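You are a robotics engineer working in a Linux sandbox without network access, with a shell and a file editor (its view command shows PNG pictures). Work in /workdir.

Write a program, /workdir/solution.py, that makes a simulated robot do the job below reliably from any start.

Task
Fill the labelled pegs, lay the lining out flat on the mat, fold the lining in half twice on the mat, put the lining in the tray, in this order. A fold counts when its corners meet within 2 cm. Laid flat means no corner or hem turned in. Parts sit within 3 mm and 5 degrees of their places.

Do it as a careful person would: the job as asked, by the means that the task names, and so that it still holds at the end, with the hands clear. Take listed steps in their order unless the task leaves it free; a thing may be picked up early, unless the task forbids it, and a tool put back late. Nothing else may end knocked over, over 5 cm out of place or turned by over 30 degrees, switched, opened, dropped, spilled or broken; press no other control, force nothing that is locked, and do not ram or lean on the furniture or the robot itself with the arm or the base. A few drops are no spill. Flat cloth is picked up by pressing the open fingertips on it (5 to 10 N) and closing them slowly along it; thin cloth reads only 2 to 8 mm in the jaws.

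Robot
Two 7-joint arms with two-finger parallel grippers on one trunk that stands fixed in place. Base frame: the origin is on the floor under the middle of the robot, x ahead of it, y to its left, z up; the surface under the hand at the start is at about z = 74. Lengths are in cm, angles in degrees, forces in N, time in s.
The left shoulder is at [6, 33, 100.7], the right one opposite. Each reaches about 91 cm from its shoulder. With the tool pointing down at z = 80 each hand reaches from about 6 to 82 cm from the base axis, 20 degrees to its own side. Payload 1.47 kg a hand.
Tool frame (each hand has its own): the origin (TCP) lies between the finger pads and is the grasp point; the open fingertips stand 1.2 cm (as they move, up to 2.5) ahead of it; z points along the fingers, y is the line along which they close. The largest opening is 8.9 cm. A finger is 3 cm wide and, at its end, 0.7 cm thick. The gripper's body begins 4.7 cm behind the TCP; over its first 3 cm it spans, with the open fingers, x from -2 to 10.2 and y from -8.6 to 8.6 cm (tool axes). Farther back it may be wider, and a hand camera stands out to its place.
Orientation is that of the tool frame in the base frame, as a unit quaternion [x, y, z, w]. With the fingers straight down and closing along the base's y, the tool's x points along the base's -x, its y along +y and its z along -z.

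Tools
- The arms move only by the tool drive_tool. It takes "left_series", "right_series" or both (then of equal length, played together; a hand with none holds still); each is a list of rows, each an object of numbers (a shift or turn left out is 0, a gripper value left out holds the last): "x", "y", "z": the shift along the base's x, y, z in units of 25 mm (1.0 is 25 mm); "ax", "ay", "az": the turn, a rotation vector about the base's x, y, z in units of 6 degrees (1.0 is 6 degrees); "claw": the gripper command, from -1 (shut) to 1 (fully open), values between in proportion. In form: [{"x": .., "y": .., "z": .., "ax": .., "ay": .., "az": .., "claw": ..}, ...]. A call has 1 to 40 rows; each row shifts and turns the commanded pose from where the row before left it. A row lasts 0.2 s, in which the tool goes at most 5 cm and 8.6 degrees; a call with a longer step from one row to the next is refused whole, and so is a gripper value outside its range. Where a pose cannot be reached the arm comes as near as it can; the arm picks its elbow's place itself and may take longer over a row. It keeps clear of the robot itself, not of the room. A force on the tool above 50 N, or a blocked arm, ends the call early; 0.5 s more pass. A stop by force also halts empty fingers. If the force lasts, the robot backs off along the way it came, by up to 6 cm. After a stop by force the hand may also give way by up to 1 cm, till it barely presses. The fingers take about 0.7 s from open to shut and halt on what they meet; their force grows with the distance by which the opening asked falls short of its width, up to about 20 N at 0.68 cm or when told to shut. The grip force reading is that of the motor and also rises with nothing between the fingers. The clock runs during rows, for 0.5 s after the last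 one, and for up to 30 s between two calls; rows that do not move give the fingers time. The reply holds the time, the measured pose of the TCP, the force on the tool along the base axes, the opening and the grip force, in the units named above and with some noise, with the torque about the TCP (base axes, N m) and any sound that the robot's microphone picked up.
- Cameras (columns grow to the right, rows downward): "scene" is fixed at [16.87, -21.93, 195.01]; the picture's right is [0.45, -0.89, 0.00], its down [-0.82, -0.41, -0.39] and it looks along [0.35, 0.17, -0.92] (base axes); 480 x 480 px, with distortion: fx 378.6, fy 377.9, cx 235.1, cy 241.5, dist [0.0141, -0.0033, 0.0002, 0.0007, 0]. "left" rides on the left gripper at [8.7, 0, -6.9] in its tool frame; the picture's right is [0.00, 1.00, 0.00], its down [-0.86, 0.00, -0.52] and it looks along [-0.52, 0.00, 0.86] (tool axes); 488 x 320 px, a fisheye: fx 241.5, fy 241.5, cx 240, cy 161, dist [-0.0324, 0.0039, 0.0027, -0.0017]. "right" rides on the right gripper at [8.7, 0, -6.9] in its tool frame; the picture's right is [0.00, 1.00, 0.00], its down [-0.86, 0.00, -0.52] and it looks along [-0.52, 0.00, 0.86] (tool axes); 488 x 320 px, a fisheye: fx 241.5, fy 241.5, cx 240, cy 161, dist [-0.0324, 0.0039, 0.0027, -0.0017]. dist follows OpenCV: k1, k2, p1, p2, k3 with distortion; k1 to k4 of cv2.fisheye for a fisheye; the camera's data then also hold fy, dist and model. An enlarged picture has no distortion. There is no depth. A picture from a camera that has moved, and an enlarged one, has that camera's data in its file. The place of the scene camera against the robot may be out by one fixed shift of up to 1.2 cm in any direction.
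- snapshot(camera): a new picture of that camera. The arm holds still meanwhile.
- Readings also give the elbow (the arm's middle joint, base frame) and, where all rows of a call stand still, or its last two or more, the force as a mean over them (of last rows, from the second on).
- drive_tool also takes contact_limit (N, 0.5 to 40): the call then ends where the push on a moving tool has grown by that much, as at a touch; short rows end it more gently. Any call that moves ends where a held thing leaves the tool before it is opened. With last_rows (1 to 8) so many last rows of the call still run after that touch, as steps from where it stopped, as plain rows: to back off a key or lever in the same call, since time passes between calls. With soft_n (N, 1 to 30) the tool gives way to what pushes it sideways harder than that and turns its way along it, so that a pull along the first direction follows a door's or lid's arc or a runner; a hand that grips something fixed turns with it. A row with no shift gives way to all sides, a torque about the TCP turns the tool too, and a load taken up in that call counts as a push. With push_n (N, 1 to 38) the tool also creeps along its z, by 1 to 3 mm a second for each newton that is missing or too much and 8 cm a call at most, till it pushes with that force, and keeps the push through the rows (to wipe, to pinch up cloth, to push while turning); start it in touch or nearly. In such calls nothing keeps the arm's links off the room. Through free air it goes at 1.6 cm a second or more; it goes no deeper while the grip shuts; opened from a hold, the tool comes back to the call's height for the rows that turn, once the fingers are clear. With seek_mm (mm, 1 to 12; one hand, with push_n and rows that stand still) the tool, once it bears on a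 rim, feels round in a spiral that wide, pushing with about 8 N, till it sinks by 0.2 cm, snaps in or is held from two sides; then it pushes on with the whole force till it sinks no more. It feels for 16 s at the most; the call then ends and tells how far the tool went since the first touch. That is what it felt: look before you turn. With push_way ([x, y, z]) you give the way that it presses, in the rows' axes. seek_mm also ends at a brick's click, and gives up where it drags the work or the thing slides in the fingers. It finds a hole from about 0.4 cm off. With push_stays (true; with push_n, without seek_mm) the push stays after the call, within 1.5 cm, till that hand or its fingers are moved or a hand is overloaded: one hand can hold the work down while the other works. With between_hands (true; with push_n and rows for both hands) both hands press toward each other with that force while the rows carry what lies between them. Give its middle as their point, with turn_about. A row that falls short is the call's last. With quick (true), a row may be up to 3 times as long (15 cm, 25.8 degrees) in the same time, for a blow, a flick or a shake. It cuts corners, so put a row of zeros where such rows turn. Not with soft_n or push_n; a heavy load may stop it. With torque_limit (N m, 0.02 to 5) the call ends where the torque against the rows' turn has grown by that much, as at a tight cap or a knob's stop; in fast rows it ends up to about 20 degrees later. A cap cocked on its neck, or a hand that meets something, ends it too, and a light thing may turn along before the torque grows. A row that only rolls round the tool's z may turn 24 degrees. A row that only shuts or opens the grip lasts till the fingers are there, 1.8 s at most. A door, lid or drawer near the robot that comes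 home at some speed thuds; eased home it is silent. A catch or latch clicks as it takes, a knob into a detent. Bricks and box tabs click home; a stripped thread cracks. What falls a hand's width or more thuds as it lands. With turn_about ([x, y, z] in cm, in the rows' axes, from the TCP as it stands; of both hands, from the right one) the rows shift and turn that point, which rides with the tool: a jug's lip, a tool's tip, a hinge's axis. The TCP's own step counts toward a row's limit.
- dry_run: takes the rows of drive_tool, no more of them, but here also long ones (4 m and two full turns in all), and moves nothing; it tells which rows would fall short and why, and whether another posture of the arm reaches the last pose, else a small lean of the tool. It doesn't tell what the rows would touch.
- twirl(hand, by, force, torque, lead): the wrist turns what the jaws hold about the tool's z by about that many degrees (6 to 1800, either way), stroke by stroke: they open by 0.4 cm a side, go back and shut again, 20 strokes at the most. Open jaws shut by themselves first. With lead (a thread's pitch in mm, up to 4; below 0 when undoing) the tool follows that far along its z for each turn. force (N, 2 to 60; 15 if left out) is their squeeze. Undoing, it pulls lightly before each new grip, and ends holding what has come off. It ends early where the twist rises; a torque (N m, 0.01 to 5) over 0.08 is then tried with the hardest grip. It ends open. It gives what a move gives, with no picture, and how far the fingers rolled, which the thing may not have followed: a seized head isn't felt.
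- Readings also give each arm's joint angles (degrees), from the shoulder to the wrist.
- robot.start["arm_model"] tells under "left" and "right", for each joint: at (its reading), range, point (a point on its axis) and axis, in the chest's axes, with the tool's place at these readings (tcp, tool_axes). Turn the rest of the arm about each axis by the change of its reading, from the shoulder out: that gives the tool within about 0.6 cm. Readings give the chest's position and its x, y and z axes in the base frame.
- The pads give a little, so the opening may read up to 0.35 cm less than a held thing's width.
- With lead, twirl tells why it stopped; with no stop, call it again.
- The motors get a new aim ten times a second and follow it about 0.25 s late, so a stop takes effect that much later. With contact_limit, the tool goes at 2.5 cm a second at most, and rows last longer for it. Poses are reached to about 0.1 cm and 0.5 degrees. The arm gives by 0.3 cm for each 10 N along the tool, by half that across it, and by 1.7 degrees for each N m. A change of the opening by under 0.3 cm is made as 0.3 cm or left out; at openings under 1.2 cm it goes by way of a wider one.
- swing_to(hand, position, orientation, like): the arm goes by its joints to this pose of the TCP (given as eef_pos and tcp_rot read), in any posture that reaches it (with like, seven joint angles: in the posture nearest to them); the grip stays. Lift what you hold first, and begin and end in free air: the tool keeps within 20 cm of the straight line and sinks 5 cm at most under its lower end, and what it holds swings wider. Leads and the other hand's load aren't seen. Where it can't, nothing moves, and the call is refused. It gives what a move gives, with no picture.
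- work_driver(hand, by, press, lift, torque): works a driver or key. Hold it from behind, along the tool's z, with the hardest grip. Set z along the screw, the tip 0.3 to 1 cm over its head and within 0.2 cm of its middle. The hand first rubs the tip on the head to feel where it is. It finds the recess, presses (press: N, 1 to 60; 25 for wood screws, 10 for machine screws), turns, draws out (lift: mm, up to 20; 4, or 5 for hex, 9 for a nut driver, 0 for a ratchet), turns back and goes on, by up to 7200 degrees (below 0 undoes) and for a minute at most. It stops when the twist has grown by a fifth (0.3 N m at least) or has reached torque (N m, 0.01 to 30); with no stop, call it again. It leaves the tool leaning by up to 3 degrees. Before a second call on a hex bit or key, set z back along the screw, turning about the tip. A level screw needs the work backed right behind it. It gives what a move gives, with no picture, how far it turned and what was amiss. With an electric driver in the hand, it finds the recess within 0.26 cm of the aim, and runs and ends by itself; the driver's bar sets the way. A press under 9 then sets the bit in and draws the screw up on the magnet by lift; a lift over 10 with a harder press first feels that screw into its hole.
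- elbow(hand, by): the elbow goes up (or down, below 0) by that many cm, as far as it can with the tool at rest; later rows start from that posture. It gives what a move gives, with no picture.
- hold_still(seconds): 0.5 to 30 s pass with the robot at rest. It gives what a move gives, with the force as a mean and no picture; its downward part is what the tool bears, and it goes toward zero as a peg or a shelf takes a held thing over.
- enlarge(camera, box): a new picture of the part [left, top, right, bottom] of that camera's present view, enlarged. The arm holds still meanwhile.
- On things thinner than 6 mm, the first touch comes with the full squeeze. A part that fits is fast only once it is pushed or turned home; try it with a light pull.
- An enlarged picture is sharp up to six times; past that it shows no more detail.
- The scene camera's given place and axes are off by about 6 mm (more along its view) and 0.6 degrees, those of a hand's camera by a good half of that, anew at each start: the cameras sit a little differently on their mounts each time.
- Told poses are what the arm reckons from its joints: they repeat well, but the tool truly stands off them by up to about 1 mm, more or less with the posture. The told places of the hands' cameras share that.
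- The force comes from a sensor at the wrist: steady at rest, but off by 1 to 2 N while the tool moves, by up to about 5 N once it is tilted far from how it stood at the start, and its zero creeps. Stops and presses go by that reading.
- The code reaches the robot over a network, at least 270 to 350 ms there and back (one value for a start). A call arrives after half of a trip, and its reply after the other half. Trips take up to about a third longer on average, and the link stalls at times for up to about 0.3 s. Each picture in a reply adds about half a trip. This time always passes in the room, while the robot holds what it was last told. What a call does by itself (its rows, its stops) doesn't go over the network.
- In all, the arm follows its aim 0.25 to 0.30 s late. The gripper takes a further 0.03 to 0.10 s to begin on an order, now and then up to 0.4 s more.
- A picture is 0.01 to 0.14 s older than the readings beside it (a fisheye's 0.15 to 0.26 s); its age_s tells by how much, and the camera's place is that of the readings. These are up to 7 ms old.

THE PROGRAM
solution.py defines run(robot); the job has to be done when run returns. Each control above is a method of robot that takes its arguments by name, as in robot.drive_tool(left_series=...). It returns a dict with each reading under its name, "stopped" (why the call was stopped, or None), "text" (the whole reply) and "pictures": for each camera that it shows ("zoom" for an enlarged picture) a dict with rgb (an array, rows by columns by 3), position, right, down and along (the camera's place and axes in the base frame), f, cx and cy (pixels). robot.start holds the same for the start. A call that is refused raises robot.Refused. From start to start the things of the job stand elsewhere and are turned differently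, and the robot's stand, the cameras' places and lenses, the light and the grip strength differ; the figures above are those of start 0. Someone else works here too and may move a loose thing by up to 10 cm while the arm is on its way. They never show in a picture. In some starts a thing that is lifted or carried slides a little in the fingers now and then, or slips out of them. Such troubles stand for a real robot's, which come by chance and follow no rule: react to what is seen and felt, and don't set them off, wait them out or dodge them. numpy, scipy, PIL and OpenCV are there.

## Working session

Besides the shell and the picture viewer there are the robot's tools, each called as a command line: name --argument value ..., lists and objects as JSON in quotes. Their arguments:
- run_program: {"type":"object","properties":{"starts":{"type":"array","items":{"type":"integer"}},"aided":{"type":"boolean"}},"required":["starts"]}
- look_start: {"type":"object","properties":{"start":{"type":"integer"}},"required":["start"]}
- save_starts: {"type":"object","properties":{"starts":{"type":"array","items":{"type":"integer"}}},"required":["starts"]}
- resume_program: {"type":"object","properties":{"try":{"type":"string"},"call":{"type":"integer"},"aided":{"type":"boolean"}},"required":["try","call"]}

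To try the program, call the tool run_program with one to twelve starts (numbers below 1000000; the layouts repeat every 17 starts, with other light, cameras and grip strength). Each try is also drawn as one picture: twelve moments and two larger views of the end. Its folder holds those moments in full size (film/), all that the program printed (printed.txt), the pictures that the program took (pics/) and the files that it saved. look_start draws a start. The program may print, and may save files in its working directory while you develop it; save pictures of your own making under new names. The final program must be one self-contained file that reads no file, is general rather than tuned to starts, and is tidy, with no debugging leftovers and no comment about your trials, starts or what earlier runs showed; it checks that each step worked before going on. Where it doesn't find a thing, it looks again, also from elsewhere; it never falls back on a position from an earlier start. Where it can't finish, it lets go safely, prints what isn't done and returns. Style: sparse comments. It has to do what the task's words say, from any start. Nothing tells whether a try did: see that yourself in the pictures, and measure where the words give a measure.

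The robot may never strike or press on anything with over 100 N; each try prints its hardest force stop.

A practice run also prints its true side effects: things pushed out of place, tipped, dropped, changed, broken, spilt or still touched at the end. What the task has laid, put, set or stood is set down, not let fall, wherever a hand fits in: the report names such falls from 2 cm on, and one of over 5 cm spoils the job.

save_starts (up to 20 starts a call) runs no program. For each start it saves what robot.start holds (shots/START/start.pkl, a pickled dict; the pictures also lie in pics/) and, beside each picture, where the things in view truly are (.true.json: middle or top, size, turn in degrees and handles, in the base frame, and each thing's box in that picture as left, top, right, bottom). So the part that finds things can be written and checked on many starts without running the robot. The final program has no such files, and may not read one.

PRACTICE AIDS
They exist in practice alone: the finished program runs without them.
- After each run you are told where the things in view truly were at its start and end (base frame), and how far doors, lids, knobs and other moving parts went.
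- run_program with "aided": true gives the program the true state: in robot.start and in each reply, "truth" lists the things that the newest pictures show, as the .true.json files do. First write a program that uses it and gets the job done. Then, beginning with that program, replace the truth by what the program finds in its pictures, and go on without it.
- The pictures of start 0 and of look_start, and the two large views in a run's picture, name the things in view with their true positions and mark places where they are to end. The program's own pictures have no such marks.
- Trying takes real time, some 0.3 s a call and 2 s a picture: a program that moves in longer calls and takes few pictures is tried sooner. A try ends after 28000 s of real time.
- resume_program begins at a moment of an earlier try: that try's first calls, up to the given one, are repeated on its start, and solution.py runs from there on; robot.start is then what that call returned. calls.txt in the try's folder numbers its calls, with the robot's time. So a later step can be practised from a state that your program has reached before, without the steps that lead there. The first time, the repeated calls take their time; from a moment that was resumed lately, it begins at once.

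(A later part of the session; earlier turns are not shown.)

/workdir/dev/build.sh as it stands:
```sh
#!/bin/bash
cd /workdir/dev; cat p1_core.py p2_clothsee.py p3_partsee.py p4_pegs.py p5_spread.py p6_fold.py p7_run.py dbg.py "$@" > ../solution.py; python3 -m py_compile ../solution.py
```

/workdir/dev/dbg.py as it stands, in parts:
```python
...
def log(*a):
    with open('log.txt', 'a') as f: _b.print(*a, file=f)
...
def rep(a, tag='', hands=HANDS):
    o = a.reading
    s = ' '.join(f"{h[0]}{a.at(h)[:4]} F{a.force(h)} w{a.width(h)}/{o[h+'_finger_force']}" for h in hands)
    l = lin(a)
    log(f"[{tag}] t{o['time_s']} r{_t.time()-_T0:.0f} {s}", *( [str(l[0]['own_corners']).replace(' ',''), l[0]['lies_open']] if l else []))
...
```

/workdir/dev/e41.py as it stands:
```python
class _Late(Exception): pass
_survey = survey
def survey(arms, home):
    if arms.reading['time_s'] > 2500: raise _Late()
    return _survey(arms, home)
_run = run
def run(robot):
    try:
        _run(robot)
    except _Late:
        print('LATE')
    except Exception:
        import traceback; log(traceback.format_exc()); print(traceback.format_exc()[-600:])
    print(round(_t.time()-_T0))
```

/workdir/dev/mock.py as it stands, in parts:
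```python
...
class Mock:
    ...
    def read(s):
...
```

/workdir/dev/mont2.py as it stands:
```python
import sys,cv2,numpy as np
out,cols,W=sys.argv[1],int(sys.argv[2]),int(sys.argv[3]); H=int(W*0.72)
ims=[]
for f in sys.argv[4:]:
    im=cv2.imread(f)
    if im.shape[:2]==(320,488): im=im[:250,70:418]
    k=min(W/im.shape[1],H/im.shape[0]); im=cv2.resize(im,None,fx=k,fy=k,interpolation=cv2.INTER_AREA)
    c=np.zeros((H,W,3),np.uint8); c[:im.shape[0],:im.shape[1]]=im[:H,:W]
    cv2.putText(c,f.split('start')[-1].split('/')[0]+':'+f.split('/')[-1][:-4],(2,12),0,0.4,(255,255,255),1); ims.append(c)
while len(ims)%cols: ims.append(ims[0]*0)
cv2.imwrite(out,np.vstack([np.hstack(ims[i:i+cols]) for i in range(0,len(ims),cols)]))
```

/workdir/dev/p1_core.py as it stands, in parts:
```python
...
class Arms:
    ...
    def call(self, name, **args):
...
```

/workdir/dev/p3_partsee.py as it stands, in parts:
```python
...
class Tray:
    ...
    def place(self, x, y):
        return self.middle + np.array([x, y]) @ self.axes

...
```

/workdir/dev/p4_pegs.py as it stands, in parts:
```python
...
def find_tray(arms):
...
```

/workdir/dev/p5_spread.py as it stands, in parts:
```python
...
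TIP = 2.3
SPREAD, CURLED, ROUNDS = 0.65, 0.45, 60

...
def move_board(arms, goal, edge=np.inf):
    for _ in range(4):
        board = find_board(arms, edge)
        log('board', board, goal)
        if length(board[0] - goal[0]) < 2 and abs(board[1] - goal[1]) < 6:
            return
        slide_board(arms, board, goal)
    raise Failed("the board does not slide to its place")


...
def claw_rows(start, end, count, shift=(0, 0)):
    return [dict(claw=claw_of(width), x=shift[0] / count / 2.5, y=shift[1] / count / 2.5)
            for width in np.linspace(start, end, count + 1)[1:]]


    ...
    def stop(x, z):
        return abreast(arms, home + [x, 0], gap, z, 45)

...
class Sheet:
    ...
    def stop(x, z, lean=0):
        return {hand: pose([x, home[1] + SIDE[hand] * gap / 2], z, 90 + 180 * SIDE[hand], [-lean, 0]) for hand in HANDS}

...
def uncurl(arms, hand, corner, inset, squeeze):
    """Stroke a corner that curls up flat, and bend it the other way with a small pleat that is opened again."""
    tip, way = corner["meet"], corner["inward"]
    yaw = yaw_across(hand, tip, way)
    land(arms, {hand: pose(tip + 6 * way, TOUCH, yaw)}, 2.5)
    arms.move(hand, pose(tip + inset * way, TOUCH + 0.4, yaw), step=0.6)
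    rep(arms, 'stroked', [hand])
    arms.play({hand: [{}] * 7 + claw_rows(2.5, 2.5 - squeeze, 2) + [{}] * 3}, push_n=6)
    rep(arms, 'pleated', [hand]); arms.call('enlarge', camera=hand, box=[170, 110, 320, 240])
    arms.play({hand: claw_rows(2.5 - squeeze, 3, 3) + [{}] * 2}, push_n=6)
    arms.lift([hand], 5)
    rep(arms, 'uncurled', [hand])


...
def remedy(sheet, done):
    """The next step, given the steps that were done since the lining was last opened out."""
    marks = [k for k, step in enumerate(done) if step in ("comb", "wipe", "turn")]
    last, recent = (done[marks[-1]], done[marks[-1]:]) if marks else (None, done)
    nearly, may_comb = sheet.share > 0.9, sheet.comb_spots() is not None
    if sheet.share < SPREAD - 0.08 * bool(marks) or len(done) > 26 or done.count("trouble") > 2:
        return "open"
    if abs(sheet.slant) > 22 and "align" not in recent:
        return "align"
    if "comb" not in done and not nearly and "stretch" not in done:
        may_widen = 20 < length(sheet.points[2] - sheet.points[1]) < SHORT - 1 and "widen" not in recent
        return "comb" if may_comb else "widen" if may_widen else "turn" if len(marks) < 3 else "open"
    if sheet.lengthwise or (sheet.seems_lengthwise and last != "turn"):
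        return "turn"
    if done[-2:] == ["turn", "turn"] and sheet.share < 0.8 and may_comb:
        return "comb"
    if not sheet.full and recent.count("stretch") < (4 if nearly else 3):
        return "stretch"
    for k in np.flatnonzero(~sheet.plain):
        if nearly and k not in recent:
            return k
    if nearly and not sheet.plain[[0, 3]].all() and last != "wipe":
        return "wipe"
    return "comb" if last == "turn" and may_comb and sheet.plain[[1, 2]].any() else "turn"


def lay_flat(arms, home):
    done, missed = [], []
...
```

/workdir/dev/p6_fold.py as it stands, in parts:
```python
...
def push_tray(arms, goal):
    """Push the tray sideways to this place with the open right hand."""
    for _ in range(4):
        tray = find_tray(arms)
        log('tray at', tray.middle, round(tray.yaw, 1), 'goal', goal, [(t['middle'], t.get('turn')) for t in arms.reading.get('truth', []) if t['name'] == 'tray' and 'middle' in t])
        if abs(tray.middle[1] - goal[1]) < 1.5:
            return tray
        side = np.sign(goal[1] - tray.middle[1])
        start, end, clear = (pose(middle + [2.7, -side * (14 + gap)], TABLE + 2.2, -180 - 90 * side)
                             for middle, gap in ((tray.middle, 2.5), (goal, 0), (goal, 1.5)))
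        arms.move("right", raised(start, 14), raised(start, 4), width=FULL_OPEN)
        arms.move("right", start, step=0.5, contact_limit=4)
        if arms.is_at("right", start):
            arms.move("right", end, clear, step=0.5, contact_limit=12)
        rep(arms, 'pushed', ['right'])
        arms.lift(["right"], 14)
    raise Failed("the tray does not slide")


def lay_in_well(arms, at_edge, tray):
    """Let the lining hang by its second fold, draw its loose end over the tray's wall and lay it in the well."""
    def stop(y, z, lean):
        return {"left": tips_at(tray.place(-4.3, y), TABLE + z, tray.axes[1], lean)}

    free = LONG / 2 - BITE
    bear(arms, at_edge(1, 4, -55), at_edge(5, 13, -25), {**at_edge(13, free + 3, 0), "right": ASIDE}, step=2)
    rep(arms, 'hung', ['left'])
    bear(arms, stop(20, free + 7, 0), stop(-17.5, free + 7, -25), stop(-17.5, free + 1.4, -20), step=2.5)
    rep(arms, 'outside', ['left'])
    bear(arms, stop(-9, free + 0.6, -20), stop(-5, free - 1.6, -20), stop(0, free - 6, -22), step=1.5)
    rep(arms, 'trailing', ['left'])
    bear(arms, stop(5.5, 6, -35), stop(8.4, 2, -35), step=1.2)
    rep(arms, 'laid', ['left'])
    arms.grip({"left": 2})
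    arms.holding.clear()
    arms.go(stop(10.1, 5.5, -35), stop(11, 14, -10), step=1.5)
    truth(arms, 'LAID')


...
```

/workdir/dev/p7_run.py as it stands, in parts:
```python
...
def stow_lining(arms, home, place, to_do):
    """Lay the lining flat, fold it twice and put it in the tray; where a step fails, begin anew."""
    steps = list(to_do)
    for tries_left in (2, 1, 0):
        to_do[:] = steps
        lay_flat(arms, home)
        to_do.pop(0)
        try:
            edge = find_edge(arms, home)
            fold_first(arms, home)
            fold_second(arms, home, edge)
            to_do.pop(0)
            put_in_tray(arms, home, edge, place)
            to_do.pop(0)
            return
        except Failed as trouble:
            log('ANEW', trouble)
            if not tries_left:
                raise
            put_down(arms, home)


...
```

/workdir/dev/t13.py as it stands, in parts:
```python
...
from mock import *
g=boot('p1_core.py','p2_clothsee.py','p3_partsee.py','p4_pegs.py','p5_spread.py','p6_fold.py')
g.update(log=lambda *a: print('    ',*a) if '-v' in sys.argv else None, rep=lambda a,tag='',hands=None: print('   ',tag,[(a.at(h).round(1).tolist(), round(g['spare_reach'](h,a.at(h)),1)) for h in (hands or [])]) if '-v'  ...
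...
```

run_program --starts '[62,77]' --aided true

```text
start 62: the program ran to its end; ended at 116 s after 42 calls; force stops 0; side effects: none; picture: runs/075_start62/film.png
truly, at the start (base frame, cm): spool of red thread middle [38.5, 25.6, 75.6], turned 101.0 degrees; roll of teal binding middle [29.8, 31.9, 75.8], turned -87.0 degrees; roll of black webbing middle [26.8, 21.8, 76.0], turned -31.0 degrees; lining middle [50.6, 23.6, 75.8], its own corners [[46.6, 25.4, 74.1], [41.3, 15.2, 75.6], [58.1, 24.5, 74.1], [51.8, 36.3, 74.1]], 23% lying open; mat top [54.5, -8.0, 74.0], turned -90.0 degrees; tray top [37.7, -42.0, 74.5], turned -90.0 degrees; trimmings board middle [30.3, 23.4, 74.4], turned -87.0 degrees; leaflet middle [74.2, -18.7, 87.3], turned -76.0 degrees; tray middle [41.5, -42.0, 76.5], turned -90.0 degrees
truly, at the end (base frame, cm): spool of red thread middle [38.5, 25.6, 75.6], turned 101.0 degrees; roll of teal binding middle [29.8, 31.9, 75.8], turned -87.0 degrees; roll of black webbing middle [26.8, 21.8, 76.0], turned -31.0 degrees; lining middle [50.6, 23.6, 75.8], its own corners [[46.6, 25.4, 74.1], [41.3, 15.2, 75.6], [58.1, 24.5, 74.1], [51.8, 36.3, 74.1]], 23% lying open; mat top [54.5, -8.0, 74.0], turned -90.0 degrees; tray top [37.7, -42.2, 74.5], turned -90.0 degrees; tray middle [41.5, -42.2, 76.5], turned -90.0 degrees; trimmings board middle [30.3, 23.4, 74.4], turned -87.0 degrees; leaflet middle [74.2, -18.7, 87.3], turned -76.0 degrees
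{} None [ 43.8 -52.1  76.2] [-0.5 -3.   0.2] [0.02, -0.09, -0.13]
{} None [ 43.4 -45.2  76.2] [ 0.7 -3.6 -0.9] [0.0, 0.04, -0.16]
{} None [ 42.8 -38.2  76.2] [ 0.4 -3.9  0. ] [-0.03, -0.09, -0.19]
{'contact_limit': 25} None [ 43.5 -14.6  76.3] [-0.7  5.1  2.5] [-0.13, -0.03, -0.04]
{'contact_limit': 25} None [ 43.9 -21.4  76.2] [-0.7  4.7 -0.1] [-0.14, -0.06, -0.03]
{'contact_limit': 25} None [ 44.3 -28.1  76.1] [-0.5  6.2  2.5] [-0.07, -0.09, 0.02]
{'contact_limit': 12} None [ 43.5 -52.4  76.4] [-1.1 -4.1  2.5] [0.03, -0.21, -0.18]
{'contact_limit': 12} None [ 43.1 -45.2  76. ] [ 0.8 -2.5 -0.4] [0.06, 0.01, -0.08]
{'contact_limit': 12} stopped in row 15 (right hand): the force on the tool changed by as much as was asked; the commanded pose now lies on the row's line, as far along as the tool got [ 42.8 -39.1  76.1] [-0.7 -0.4 -0.4] [0.05, -0.11, 0.0]
{} None [ 43.6 -14.8  76.3] [-1.   4.4  1.2] [-0.07, -0.1, 0.09]
{} None [ 44.  -21.5  76.3] [0.1 4.1 0.1] [0.0, -0.1, 0.2]
{} None [ 44.2 -28.2  76.2] [-0.9  5.1  2. ] [0.05, -0.13, 0.05]
[ 41.6 -42.5] [ 41.6 -42.2]

start 77: the program ran to its end; ended at 125 s after 46 calls; force stops 0; side effects: none; picture: runs/075_start77/film.png
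truly, at the start (base frame, cm): spool of red thread middle [34.4, 19.8, 75.6], turned 18.0 degrees; roll of teal binding middle [34.5, 43.0, 75.6], turned -114.0 degrees; roll of black webbing middle [29.5, 33.0, 76.0], turned 20.0 degrees; lining middle [58.5, 28.3, 75.7], its own corners [[55.3, 31.5, 74.1], [49.2, 21.6, 75.4], [68.2, 28.7, 74.1], [64.6, 42.1, 74.1]], 30% lying open; mat top [54.5, 2.0, 74.0], turned -90.0 degrees; tray top [37.7, -32.0, 74.5], turned -90.0 degrees; trimmings board middle [30.0, 35.5, 74.4], turned -90.0 degrees; leaflet middle [74.2, -9.4, 87.3], turned -108.0 degrees; tray middle [41.5, -32.0, 76.5], turned -90.0 degrees
truly, at the end (base frame, cm): spool of red thread middle [34.4, 19.8, 75.6], turned 18.0 degrees; roll of teal binding middle [34.5, 43.0, 75.6], turned -114.0 degrees; roll of black webbing middle [29.5, 33.0, 76.0], turned 20.0 degrees; lining middle [58.5, 28.3, 75.7], its own corners [[55.3, 31.5, 74.1], [49.2, 21.6, 75.4], [68.2, 28.7, 74.1], [64.6, 42.1, 74.1]], 30% lying open; mat top [54.5, 2.0, 74.0], turned -90.0 degrees; tray top [37.2, -32.6, 74.5], turned -90.0 degrees; tray middle [41.0, -32.6, 76.5], turned -90.0 degrees; trimmings board middle [30.0, 35.5, 74.4], turned -90.0 degrees; teal cord lock barrel middle [56.0, -64.5, 76.4], turned -90.0 degrees; red cord lock barrel middle [62.0, -64.5, 76.4], turned -90.0 degrees; barrel block middle [62.0, -64.5, 74.6], turned -90.0 degrees; black cord lock barrel middle [68.0, -64.5, 76.4], turned -90.0 degrees; leaflet middle [74.2, -9.4, 87.3], turned -108.0 degrees
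{} None [ 43.5 -42.5  76.3] [ 0.7 -4.1  1. ] [0.05, -0.06, -0.15]
{} None [ 42.8 -35.5  76.2] [-0.4 -3.8  1.9] [0.14, -0.14, -0.14]
{} None [ 42.3 -28.6  76.2] [-0.3 -5.5  2.3] [0.04, -0.13, -0.2]
{'contact_limit': 25} None [43.2 -5.2 76.3] [-0.6  4.7  1.9] [-0.06, -0.07, 0.05]
{'contact_limit': 25} None [ 43.5 -12.   76.1] [-0.6  5.1  1.8] [-0.06, -0.16, 0.24]
{'contact_limit': 25} None [ 43.8 -18.7  76.2] [-0.1  2.8  0.2] [-0.02, -0.08, 0.09]
{'contact_limit': 12} stopped in row 13 (right hand): the force on the tool changed by as much as was asked; the commanded pose now lies on the row's line, as far along as the tool got [ 43.  -44.3  76.3] [ 0.  -0.1 -0.1] [0.01, 0.01, 0.01]
{'contact_limit': 12} stopped in row 8 (right hand): the force on the tool changed by as much as was asked; the commanded pose now lies on the row's line, as far along as the tool got [ 43.  -41.3  76.2] [-0.3  0.   0.1] [-0.01, -0.04, 0.0]
{'contact_limit': 12} stopped in row 19 (right hand): the force on the tool changed by as much as was asked; the commanded pose now lies on the row's line, as far along as the tool got [ 42.4 -33.1  76.3] [-0.1  0.  -0.2] [0.0, -0.01, 0.01]
{} None [43.4 -6.7 76.3] [-0.3  4.5  0.9] [-0.07, -0.09, 0.1]
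{} None [ 43.6 -12.8  76.2] [0.1 4.3 1.3] [0.07, -0.07, 0.18]
{} None [ 43.8 -18.6  76.2] [-0.7  5.2  2.2] [-0.06, 0.09, -0.25]
[ 40.7 -33.2] [ 41.1 -32.6]
```

```bash
cd /workdir; grep -n -B6 -A8 'passed its limit' runs/074_start74/log.txt | cut -c1-260; grep -n -A6 '^STEP 0' runs/074_start75/log.txt | cut -c1-260; awk '$2>654 && $2<683' runs/074_start74/calls.txt | tr '\n' ';'; cat dev/picat.py
```

```text
123-pair (2, 1)
124-[dragged] t650.2 r1235 l[54.8 21.9 76.6 89.8] F[-0.8 -1.6  4.2] w0.0/22.1 r[ 55.  -13.5  76.6 -90.2] F[1.1 0.4 2.9] w0.0/22.8 [[23.5,23.9,74.1],[28.6,-11.5,74.2],[56.4,-15.3,74.1],[56.2,24.4,74.1]] 0.98
125-[LOOK] t654.7 r1245  [[23.5,23.9,74.1],[28.6,-11.5,74.2],[57.0,-14.9,74.1],[56.1,24.2,74.1]] 0.98
126-  share 0.96 lack [0.2 0.6 0.  0.4] skew -0.3 hem 0.6 spread ['-0.3/120/0.09', '+0.5/85/0.08', '+0.5/89/0.05', '+0.2/89/0.04'] 1
127-STEP 0 [[4.5, -14.2, 2.5, 124.3, 2.4, 85.7, -163.5], [46.8, 39.0, -23.6, 35.9, 24.8, 120.0, -143.9]]
128-[brushed] t672.4 r1287 l[ 47.1   7.9  76.6 136.2] F[-3.1 -2.6  3.7] w0.0/22.1 r[  23.9  -16.4   76.7 -223.5] F[3.5 2.6 0.4] w0.0/19.7 [[21.5,18.0,74.1],[24.3,-16.2,74.0],[52.5,-16.3,74.1],[53.5,21.6,74.1]] 0.89
129:   !! 673.6 stopped in row 2 (left hand): the force on the tool passed its limit at 50 N (the readings are from after the stop); the commanded pose is now the measured one
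130-[LOOK] t682.2 r1309  [[21.1,18.0,74.1],[23.5,-16.7,74.3],[51.5,-18.9,74.1],[52.4,18.2,74.1]] 0.89
131-  share 0.954 lack [0.1 0.7 0.2 0. ] skew 2.8 hem 0.9 spread ['-1.3/105/0.19', '+0.2/88/0.04', '+0.4/90/0.08', '+0.3/88/0.04'] -2
132-STEP stretch [[-2.8, -14.2, 9.1, 124.2, 3.8, 85.7, -165.3], [71.0, 20.0, -47.1, 70.7, 22.3, 109.3, -151.4]]
133-pair (2, 1)
134-[dragged] t692.9 r1336 l[54.8 21.8 76.6 90. ] F[-2.2 -1.   3.9] w0.0/21.9 r[ 55.2 -13.3  76.6 -90.2] F[-0.5 -1.3  4.2] w0.0/22.9 [[23.6,21.3,74.1],[27.7,-13.2,74.3],[56.4,-15.2,74.1],[56.3,24.2,74.1]] 0.95
135-[LOOK] t698.3 r1350  [[23.6,21.3,74.1],[27.7,-13.2,74.3],[56.2,-15.3,74.1],[56.1,24.0,74.1]] 0.95
136-  share 0.95 lack [0.6 0.3 0.  1.2] skew 2.4 hem 1.1 spread ['-3.0/85/0.11', '+0.2/88/0.03', '+0.7/84/0.05', '+0.3/88/0.03'] 1
137-STEP wipe [[-8.8, -14.6, 14.4, 124.2, 5.0, 85.9, -166.5], [47.9, 38.0, -25.3, 38.3, 25.7, 118.9, -144.1]]
70:STEP 0 [[-1.4, -14.4, 7.7, 124.5, 3.4, 85.5, -165.0], [27.0, 17.7, 4.2, 67.8, 7.2, 108.1, -147.6]]
71-[brushed] t369.0 r581 l[ 47.   -2.3  76.6 134.5] F[-4.1 -2.9  5.1] w0.0/15.5 r[  23.2  -25.7   76.8 -225.7] F[5.6 4.8 0.7] w0.0/16.7 [[22.4,8.2,74.1],[24.8,-25.1,74.1],[50.1,-27.0,74.6],[52.6,11.6,74.1]] 0.86
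72-[LOOK] t377.8 r599  [[22.2,3.7,74.1],[31.8,-23.2,74.1],[50.5,-23.5,74.7],[51.9,10.0,74.1]] 0.62
73-  share 0.652 lack [13.1  4.8  1.6 10.1] skew -0.4 hem 2.3 spread ['+0.4/94/0.07', '+0.3/87/0.05', '+0.0/92/0.05', '+0.7/81/0.03'] 11
74-STEP turn [[-5.2, -13.5, 10.6, 123.6, 4.3, 85.8, -165.8], [41.3, 17.2, -15.5, 69.2, 12.6, 108.2, -151.9]]
75-turn 13.7 [38.6 -6. ] -96
76-[dragged] t396.1 r637 l[52.3  3.9 76.5 41.6] F[-0.9  0.4  4.8] w0.0/15.8 r[  31.8  -14.5   76.6 -138.1] F[ 0.2 -1.4  4.8] w0.0/16.5 [[53.7,10.0,74.1],[21.7,-7.3,74.1],[24.0,-16.8,75.0],[59.8,-9.6,74.1]] 0.6
272 654.7 s drive_tool;273 655.0 s snapshot;274 655.5 s enlarge;275 663.1 s drive_tool;276 665.0 s drive_tool;277 667.5 s drive_tool;278 672.4 s drive_tool;279 673.6 s drive_tool;280 680.3 s drive_tool;281 680.6 s snapshot;282 682.2 s drive_tool;283 682.5 s snapshot;import sys,glob,json,re
# picat.py run tag[,tag] start... : the picture that each log line with such a tag follows (tag+ : the next picture)
run,tags=sys.argv[1:3]
for s in sys.argv[3:]:
    d=f'/workdir/runs/{run}_start{s}'
    files=[p for p in sorted(glob.glob(d+'/pics/*.png'), key=lambda p:int(p.split('/')[-1].split('_')[0])) if not p.split('/')[-1].startswith('000_')]
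    calls=[float(l.split()[1]) for l in open(d+'/calls.txt') if re.search('snapshot|enlarge',l)]
    pics=list(zip(calls[::-1],files[::-1]))[::-1]
    nxt={t.rstrip('+'):t.endswith('+') for t in tags.split(',')}
    for m in re.finditer(r'^\[?('+'|'.join(nxt)+r')\]? t ?([0-9.]+)',open(d+'/log.txt').read(),re.M):
        t=float(m.group(2)); c=[p for tt,p in pics if tt>t+0.6][:1] if nxt[m[1]] else [p for tt,p in pics if tt<=t+0.6][-1:]
        if c: print(c[0])
```

```bash
cd /workdir; cat > dev/t15.py <<'EOF'
import re,glob,sys
for f in sorted(glob.glob('runs/0[67]*_start*/log.txt')):
    L=open(f).read().split('\n')
    for i,l in enumerate(L):
        m=re.match(r'STEP (\d) ',l)
        if not m: continue
        k=int(m[1])
        sb=[x for x in L[:i] if x.startswith('  share')][-1]
        sa=[x for x in L[i:] if x.startswith('  share')]
        if not sa: continue
        lb=[x for x in L[:i] if x.startswith('[LOOK]')][-1]; la=[x for x in L[i:] if x.startswith('[LOOK]')][0]
        br=[x for x in L[i:i+3] if x.startswith('[brushed')]
        F=re.findall(r'F\[[^]]*\]',br[0]) if br else ''
        cb=re.findall(r"'([^']*)'",sb)[k]; ca=re.findall(r"'([^']*)'",sa[0])[k]
        print(f[5:16],k,cb,lb.split()[-1],'->',ca,la.split()[-1],F)
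EOF
python3 dev/t15.py
```

```text
070_start65 0 -1.7/95/0.21 0.98 -> -3.0/76/0.10 0.94 ['F[-2. -1.  4.]', 'F[3.1 3.4 3.2]']
070_start66 2 -0.2/108/0.03 0.91 -> +0.2/102/0.06 0.89 ['F[ 0.6 -0.9 -0.2]', 'F[0.9 0.6 3.2]']
072_start67 1 +0.4/87/0.05 1.0 -> +0.2/87/0.05 1.0 ['F[-0.7 -0.5  4.8]', 'F[-0.9  0.4  0.3]']
072_start67 3 +0.2/90/0.03 0.98 -> +0.1/90/0.03 0.98 ['F[ 0.  -0.2  0.1]', 'F[-0.7 -0.2  3.5]']
072_start67 3 +0.1/90/0.04 0.99 -> +0.1/88/0.03 0.99 ['F[ 0.  -0.3  0.4]', 'F[-0.2 -0.2  4.1]']
072_start67 1 +0.2/87/0.03 1.0 -> +0.3/86/0.04 1.0 ['F[-0.8 -0.1  3.9]', 'F[0.1 0.4 1.1]']
072_start67 2 -0.1/99/0.16 0.98 -> +0.1/95/0.06 0.98 ['F[ 0.  -0.4  0.3]', 'F[-0.7 -0.9  3.8]']
072_start67 1 +0.3/88/0.05 0.98 -> +0.3/88/0.05 0.98 ['F[ 0.5 -0.7  3.7]', 'F[ 0.  -0.3  0.7]']
072_start67 3 +0.2/88/0.04 0.99 -> +0.1/89/0.04 0.99 ['F[ 0.5 -0.1  0.4]', 'F[-1.1 -1.   5.7]']
072_start67 2 -1.0/82/0.05 1.0 -> +0.6/84/0.04 1.0 ['F[ 0.4 -0.7  0. ]', 'F[-1.2  0.2  4.4]']
072_start68 1 -1.2/93/0.09 0.98 -> +0.7/88/0.03 1.0 ['F[-0.1  1.   4.4]', 'F[-0.5 -0.6  0.5]']
072_start68 3 +0.7/91/0.03 0.99 -> +0.7/90/0.03 0.99 ['F[ 0.   0.4 -0.1]', 'F[ 0.  -0.4  2.3]']
072_start68 3 +0.7/90/0.03 0.99 -> +0.7/89/0.03 1.0 ['F[0.1 0.4 0.1]', 'F[-0.3 -0.5  4.4]']
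072_start68 1 +0.7/91/0.06 1.0 -> +0.7/88/0.04 1.0 ['F[0.1 0.7 3.5]', 'F[-0.6 -0.9 -0.2]']
072_start68 1 -0.9/88/0.05 1.0 -> +0.5/90/0.04 1.0 ['F[-0.6  0.8  4.4]', 'F[ 0.  -1.  -0.8]']
072_start68 3 +0.5/93/0.04 0.98 -> +0.4/92/0.05 0.98 ['F[-0.1  0.   0.2]', 'F[ 0.8 -0.5  2. ]']
072_start70 0 -1.3/88/0.03 0.99 -> +0.5/88/0.03 0.98 ['F[-0.1  0.7  4.3]', 'F[ 0.1 -0.1  0.1]']
072_start70 0 +0.5/88/0.03 1.0 -> +0.4/89/0.03 1.0 ['F[-0.9 -0.5  5.4]', 'F[0.1 0.2 0.2]']
072_start70 2 +0.5/89/0.04 1.0 -> +0.3/87/0.03 1.0 ['F[ 0.4  0.  -0.3]', 'F[-0.3 -1.4  7.2]']
072_start71 2 -1.7/89/0.06 0.98 -> -2.0/81/0.06 0.95 ['F[-1.8 -3.1  3.1]', 'F[1.7 0.9 3.8]']
072_start71 0 -1.7/88/0.05 0.97 -> -1.7/87/0.05 0.97 ['F[ 0.  -0.6  3.5]', 'F[1.1 0.7 0.4]']
072_start72 1 -0.1/118/0.09 0.95 -> -2.5/47/0.15 0.92 ['F[-0.3 -1.   3.5]', 'F[ 0.9 -0.1  0.7]']
072_start72 0 -1.2/111/0.29 0.99 -> -2.7/82/0.09 0.99 ['F[-1.2 -1.5  2.4]', 'F[ 0.3 -0.5  0.7]']
072_start72 0 -0.9/88/0.05 0.99 -> +0.5/89/0.03 0.99 ['F[-0.6 -0.9  2. ]', 'F[ 0.  -0.7  0.8]']
072_start78 1 -0.9/91/0.15 0.97 -> +0.7/87/0.04 0.98 ['F[-0.5  1.7  3.9]', 'F[-0.3 -0.3  0.1]']
072_start78 3 +0.5/84/0.03 0.98 -> +0.4/84/0.02 0.98 ['F[-1.1  1.6 -0.7]', 'F[-1.4 -0.6  5.7]']
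073_start67 1 -1.6/67/0.12 0.99 -> -1.4/69/0.14 0.99 ['F[-0.9  0.4  3.9]', 'F[-0.8  0.6  0.5]']
073_start70 0 -1.9/84/0.04 0.98 -> -2.0/84/0.03 0.98 ['F[ 0.  -0.2  2.6]', 'F[0.1 0.1 0. ]']
073_start70 1 -0.1/110/0.07 0.98 -> -0.1/99/0.20 0.94 ['F[-0.2 -0.5  3. ]', 'F[-0.3 -0.1  0.3]']
074_start71 1 -0.5/91/0.23 0.95 -> +0.3/89/0.04 0.97 ['F[-0.3  0.3  4.3]', 'F[-0.8  4.6  0.6]']
074_start74 0 -0.3/120/0.09 0.98 -> -1.3/105/0.19 0.89 ['F[-3.1 -2.6  3.7]', 'F[3.5 2.6 0.4]']
074_start75 0 -0.0/121/0.16 0.98 -> +0.4/94/0.07 0.62 ['F[-4.1 -2.9  5.1]', 'F[5.6 4.8 0.7]']
```

```bash
cd /workdir; a=$(python3 dev/picat.py 074 LOOK 75 | sed -n '6,7p'); b=$(python3 dev/picat.py 074 LOOK 74 | sed -n '11,12p'); echo $a $b; python3 dev/mont2.py tmp/m.png 2 560 $a $b
```

```text
/workdir/runs/074_start75/pics/209_right.png /workdir/runs/074_start75/pics/218_right.png /workdir/runs/074_start74/pics/312_right.png /workdir/runs/074_start74/pics/320_right.png
```

View /workdir/tmp/m.png

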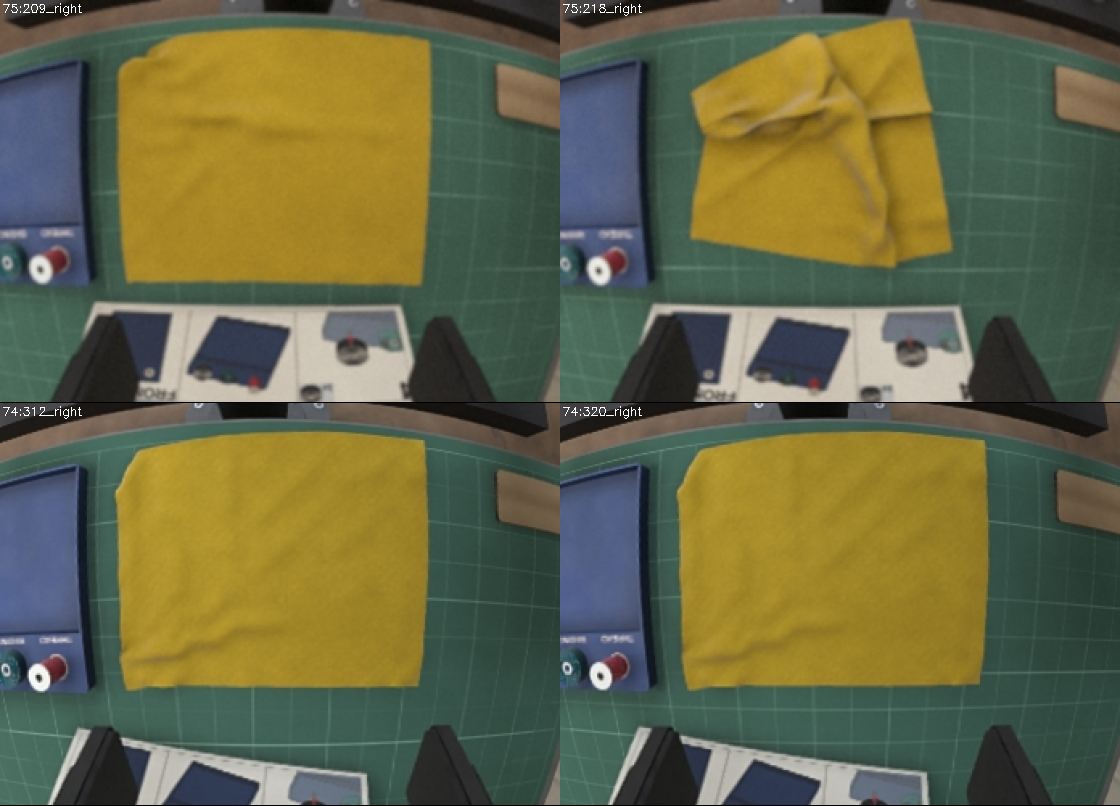

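```bash
cd /workdir; cat > dev/t16.py <<'EOF'
import re,glob,sys
for f in sorted(glob.glob('runs/0[67]*_start*/log.txt')):
    L=open(f).read().split('\n')
    for i,l in enumerate(L):
        if not l.startswith('STEP '+sys.argv[1]): continue
        sb=[x for x in L[:i] if x.startswith('  share')][-1]
        sa=[x for x in L[i:] if x.startswith('  share')]
        if not sa: continue
        lb=[x for x in L[:i] if x.startswith('[LOOK]')][-1]; la=[x for x in L[i:] if x.startswith('[LOOK]')][0]
        cb=re.findall(r"'([^']*)'",sb); ca=re.findall(r"'([^']*)'",sa[0])
        if cb and ca: print(f[5:16],cb[0],cb[3],lb.split()[-1],'->',ca[0],ca[3],la.split()[-1])
EOF
python3 dev/t16.py wipe; grep -h '^  close' runs/074*/log.txt | awk '{print $2,$3,$NF}' | tr '\n' ';'
```

```text
063_start50 +0.4/83/0.03 +0.2/90/0.03 0.92 -> -0.7/120/0.21 +0.2/89/0.02 0.89
063_start50 +0.2/87/0.06 +0.1/89/0.03 0.92 -> -1.6/86/0.14 +0.2/90/0.03 0.77
070_start65 -1.7/91/0.25 +0.3/85/0.05 0.95 -> +0.7/87/0.04 +0.2/89/0.04 1.0
072_start67 +0.2/89/0.03 +0.1/90/0.03 0.98 -> +0.3/88/0.03 +0.1/90/0.04 0.99
072_start67 +0.1/92/0.12 +0.1/89/0.04 0.99 -> +0.1/92/0.03 +0.1/90/0.03 0.99
072_start68 +0.2/91/0.05 +0.7/90/0.03 0.99 -> +0.2/92/0.04 +0.7/90/0.03 0.99
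072_start70 +0.5/88/0.03 +0.1/84/0.03 0.98 -> +0.5/88/0.03 +0.1/90/0.03 1.0
072_start71 -1.7/87/0.05 +0.1/91/0.03 0.97 -> +0.7/90/0.04 +0.1/91/0.03 0.98
072_start72 -2.7/82/0.09 +0.1/90/0.03 0.99 -> -0.9/88/0.05 +0.2/90/0.03 0.99
073_start70 -1.9/83/0.05 +0.3/89/0.06 0.94 -> +0.5/89/0.04 +0.2/89/0.05 0.99
074_start74 -3.0/85/0.11 +0.3/88/0.03 0.95 -> +0.2/95/0.03 +0.2/89/0.02 0.98
0 0.24/90/0.03 0.9);1 0.24/88/0.03 0.9);3 0.39/88/0.03 0.9);2 0.27/87/0.03 0.9);0 0.64/90/0.03 0.9);0 0.40/92/0.03 1.2);1 0.08/93/0.07 0.9);3 0.04/93/0.03 0.9);2 0.21/89/0.05 0.9);0 0.22/90/0.05 0.9);1 0.21/91/0.03 0.9);3 0.07/93/0.03 0.9);2 0.05/90/0.03 0.9);0 0.42/89/0.03 0.9);1 0.31/87/0.05 0.9);3 0.21/90/0.04 0.9);2 0.54/84/0.03 0.9);2 0.09/88/0.03 1.2);0 0.43/88/0.04 0.9);1 0.34/86/0.03 0.9);3 0.41/82/0.04 0.9);2 0.21/90/0.03 0.9);0 0.20/90/0.05 0.9);1 0.17/91/0.04 0.9);3 0.20/91/0.03 0.9);2 0.31/89/0.03 0.9);0 0.14/94/0.04 0.9);1 0.37/83/0.04 0.9);3 0.20/89/0.03 0.9);2 0.27/88/0.03 0.9);0 0.31/90/0.04 0.9);1 0.31/89/0.05 0.9);3 0.16/89/0.03 0.9);2 0.34/91/0.04 0.9);0 0.41/86/0.04 0.9);1 0.19/89/0.05 0.9);3 0.13/90/0.05 0.9);2 0.38/84/0.03 0.9);0 0.36/87/0.05 0.9);1 0.11/96/0.06 0.9);3 0.53/81/0.04 0.9);3 0.28/85/0.03 1.2);2 0.07/90/0.03 0.9);0 0.55/90/0.03 0.9);0 0.16/93/0.03 1.2);1 0.11/89/0.03 0.9);3 0.15/92/0.04 0.9);2 0.25/88/0.04 0.9);
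```

```bash
cd /workdir; awk '/^CLOTH/{f=1} f' runs/074_start67/log.txt | head -48 | grep -v '^STEP\|^  share' | cut -c1-230
```

```text
CLOTH 368.1
[LOOK] t375.7 r393  [[47.3,34.5,74.1],[41.3,23.5,76.3],[60.6,25.6,74.1],[57.5,40.7,74.1]] 0.24
corner {'tip': [41.5, 23.6], 'meet': [41.5, 23.6], 'inward': [1.0, 0.2], 'crooked': 0.15, 'angle': 80.5, 'runs': [7.0, 3.6]} 28
[pinched] t396.2 r440 l[ 46.   22.8  79.5 240.3] F[-0.1 -0.4 -0.3] w0.51/3.5 [[47.2,34.5,74.1],[42.5,21.5,74.7],[59.5,24.7,74.1],[57.8,40.7,74.1]] 0.23
[trailed] t407.4 r484 l[ 43.1  42.1  81.9 139.8] F[-0.1 -0.3 -0.1] w0.37/27.9 [[44.0,30.1,75.6],[44.4,43.6,74.1],[43.1,29.7,74.1],[52.5,23.2,74.1]] 0.2
TROUBLE the lining's tail is out of reach
[LOOK] t432.6 r525  [[43.9,30.1,75.6],[43.4,42.9,74.1],[43.0,28.6,74.1],[52.5,23.2,74.1]] 0.22
corner {'tip': [36.0, 31.2], 'meet': [36.0, 31.2], 'inward': [0.9, 0.3], 'crooked': 0.02, 'angle': 100.6, 'runs': [12.2, 7.4]} 15
[pinched] t445.4 r555 l[ 40.5  30.3  79.7 238.4] F[-0.6 -0.3 -0.3] w0.37/24.7 [[44.3,30.9,75.2],[43.4,42.9,74.1],[40.6,28.6,75.8],[51.7,22.9,74.1]] 0.21
[trailed] t456.0 r598 l[ 43.1  42.1  81.9 129.7] F[-0.3 -0.7  0. ] w0.31/24.9 [[54.7,7.4,74.4],[44.4,20.5,74.3],[41.3,41.9,78.7],[40.3,24.6,74.1]] 0.32
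tail {'tip': [54.6, 8.3], 'meet': [54.6, 8.3], 'inward': [-0.2, 1.0], 'crooked': 0.05, 'angle': 90.3, 'runs': [5.0, 12.2]} 7
[pinched] t475.8 r649 r[  51.8   11.9   78.9 -122.3] F[-0.5  0.4 -0.6] w0.31/28.2 [[53.5,8.1,74.5],[44.4,20.4,74.3],[41.3,41.9,78.6],[40.4,24.6,74.1]] 0.31
[taut] t481.9 r669 l[ 30.   23.8 104.  129.7] F[-0.7 -2.8 -1.1] w0.31/25.1 r[  30.   -11.4  104.  -135.1] F[-0.6  2.4 -0.4] w0.31/27.8 [[30.4,-14.6,98.0],[28.0,5.2,80.0],[28.2,23.7,100.7],[26.8,6.6,87.6]] 0.18
gap 34.7
[touched] t488.9 r690 l[ 51.2  17.1  77.2 129.7] F[-2.  -1.5  6.3] w0.31/24.9 [[53.5,-19.2,74.3],[34.2,1.1,76.2],[49.6,16.5,74.5],[41.0,1.7,76.9]] 0.4
[released] t493.6 r702  [[53.2,-19.0,74.1],[35.9,3.1,76.2],[53.2,14.9,74.5],[42.5,2.7,76.8]] 0.42
   {'tip': [35.7, 2.8], 'meet': [35.7, 2.8], 'inward': [1.0, 0.0], 'crooked': 0.06, 'angle': 118.0, 'runs': [4.8, 5.6]} 43 25.5
[triangle] t497.9 r714  [[53.2,-19.0,74.1],[35.9,3.1,76.2],[53.2,14.9,74.5],[42.5,2.7,76.8]] 0.41
area 0.44
[pinched] t517.5 r766 l[ 39.4   0.1  79.1 212.8] F[-0.5 -0.8  0.3] w0.0/12.8 [[53.2,-19.0,74.1],[35.4,2.4,76.1],[53.1,14.6,74.5],[42.1,2.4,76.8]] 0.42
TROUBLE the lining is not in the fingers
[LOOK] t528.1 r784  [[52.8,-21.5,74.3],[35.4,2.4,76.1],[53.1,14.6,74.5],[42.1,2.5,76.8]] 0.44
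corner {'tip': [34.3, 3.0], 'meet': [34.3, 3.0], 'inward': [1.0, 0.0], 'crooked': 0.06, 'angle': 109.1, 'runs': [4.4, 8.4]} 30
[pinched] t544.1 r805 l[ 37.9   5.6  79.3 146.8] F[-0.2 -0.5  0. ] w0.24/26.4 [[52.9,-21.5,74.3],[35.9,4.1,74.9],[51.7,14.4,74.7],[43.8,2.6,79.2]] 0.42
[trailed] t554.4 r841 l[43.  42.2 81.9 54.3] F[-0.5 -1.  -0.3] w0.24/26.6 [[43.6,16.3,74.1],[42.6,43.2,76.3],[46.6,23.7,75.2],[40.6,33.8,80.8]] 0.27
tail {'tip': [29.5, 18.7], 'meet': [29.5, 18.7], 'inward': [0.8, 0.6], 'crooked': 0.05, 'angle': 111.3, 'runs': [9.8, 5.2]} 28
[pinched] t569.0 r888 r[  34.1   18.9   79.2 -107.7] F[-1.   0.1 -0.3] w0.0/20.4 [[43.2,14.4,74.1],[42.5,43.2,76.3],[47.2,24.4,75.1],[41.0,33.7,80.3]] 0.26
TROUBLE the lining is not in the fingers
UNTWIST left [63.0, -39.3, -70.5, 138.5, -41.5, 63.9, -106.8] [80.1, -32.8, -57.1, 117.3, -19.1, 96.5, -113.5]
  now [3.9, -14.6, 2.8, 118.3, 2.5, 92.2, -138.8] [ 39.   28.  104.   34.9 -16.    0. ] 580.7
[LOOK] t588.6 r912  [[43.2,14.4,74.1],[39.4,43.3,74.5],[47.1,24.3,75.0],[41.3,34.6,78.7]] 0.28
corner {'tip': [39.7, 12.3], 'meet': [39.7, 12.3], 'inward': [0.1, 1.0], 'crooked': 0.04, 'angle': 123.5, 'runs': [5.0, 10.0]} 40
[pinched] t604.8 r936 l[ 36.9  16.   79.3 237.6] F[-0.4 -0.4  0. ] w0.0/18.7 [[42.9,14.2,74.1],[38.8,43.0,74.5],[47.1,24.3,75.1],[41.3,34.3,78.6]] 0.28
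TROUBLE the lining is not in the fingers
[LOOK] t620.2 r955  [[42.9,14.2,74.1],[38.8,43.0,74.5],[47.1,24.3,75.1],[41.3,34.3,78.6]] 0.28
corner {'tip': [32.1, 17.8], 'meet': [32.1, 17.8], 'inward': [0.9, 0.5], 'crooked': 0.07, 'angle': 136.2, 'runs': [9.4, 6.0]} 56
[pinched] t640.3 r997 l[ 36.4  16.4  79.3 231.1] F[-0.2 -0.3  0. ] w0.0/19.9 [[43.9,13.8,74.3],[38.1,42.6,74.5],[47.3,24.4,75.0],[41.1,34.0,78.6]] 0.27
TROUBLE the lining is not in the fingers
```

```bash
cd /workdir; a=$(python3 dev/picat.py 074 LOOK 67 | sed -n '1,6p'); python3 dev/mont2.py tmp/m.png 3 420 $a
```

```text
(no output)
```

View /workdir/tmp/m.png

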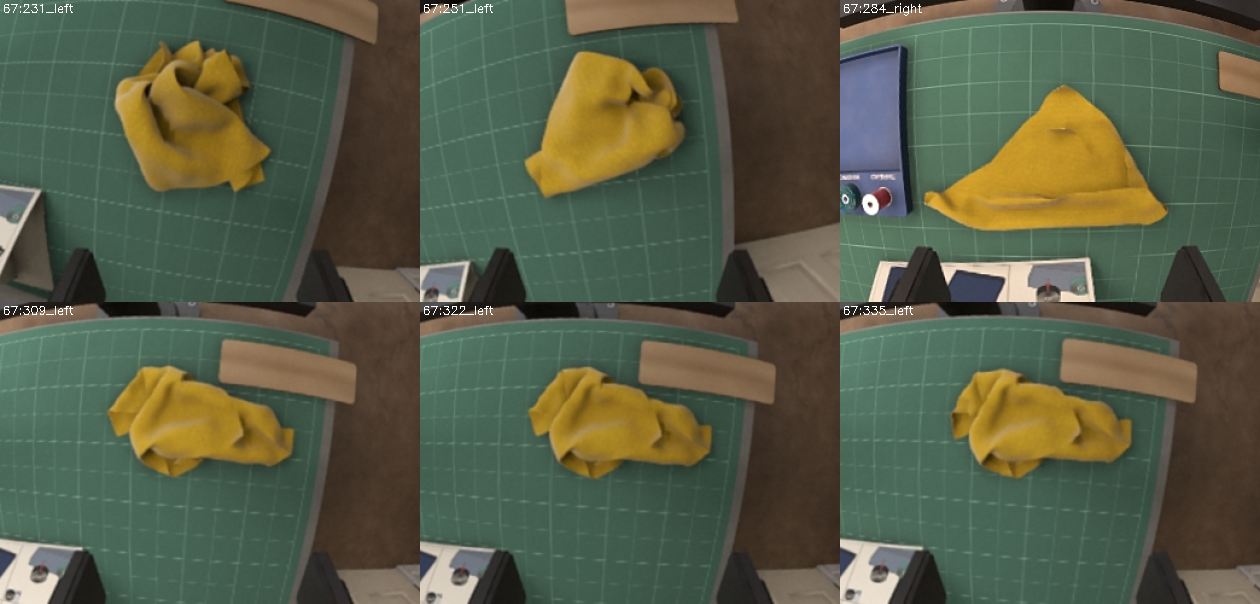

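```bash
cd /workdir/dev; cp p5_spread.py old8_p5.py; cp p6_fold.py old8_p6.py; python3 - <<'EOF'
import re
def sub(f,a,b):
    s=open(f).read(); assert s.count(a)==1,(f,a,s.count(a)); open(f,'w').write(s.replace(a,b))
sub('p6_fold.py','''    for _ in range(4):
        tray = find_tray(arms)''','''    for _ in range(7):
        tray = find_tray(arms)''')
sub('p6_fold.py','step=0.5, contact_limit=12)','step=0.5, contact_limit=30)')
sub('p6_fold.py','tray.place(-4.3, y)','tray.place(-3.9, y)')
sub('p6_fold.py','stop(5.5, 6, -35), stop(8.4, 2, -35)','stop(5.3, 6, -35), stop(8.2, 2, -35)')
sub('p6_fold.py','stop(10.1, 5.5, -35)','stop(9.9, 5.5, -35)')
sub('p5_spread.py','''    for k in np.flatnonzero(~sheet.plain):
        if nearly and k not in recent:
            return k
    if nearly and not sheet.plain[[0, 3]].all() and last != "wipe":
        return "wipe"
''','''    if nearly and not sheet.plain[[0, 3]].all() and last != "wipe":
        return "wipe"
    for k in np.flatnonzero(~sheet.plain):
        if nearly and k not in recent:
            return k
''')
sub('p5_spread.py','''claw_rows(2.5, 2.5 - squeeze, 2) + [{}] * 3}, push_n=6)
    rep(arms, 'pleated', [hand]); arms.call('enlarge', camera=hand, box=[170, 110, 320, 240])
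''','''claw_rows(2.5, 2.5 - squeeze, 2) + [{}] * 5}, push_n=6)
''')
sub('p5_spread.py','0.65, 0.45, 60','0.65, 0.45, 80')
sub('p7_run.py','for tries_left in (2, 1, 0):','for tries_left in reversed(range(5)):')
EOF
sed 's/2500/2700/' e41.py > e46.py; ./build.sh e46.py; python3 t13.py
```

```text
widen ok 11
push Failed: the tray does not slide 231
lay ok 54
roll ok 22
tray Failed: the tray does not slide 250
fold2 ok 49
```

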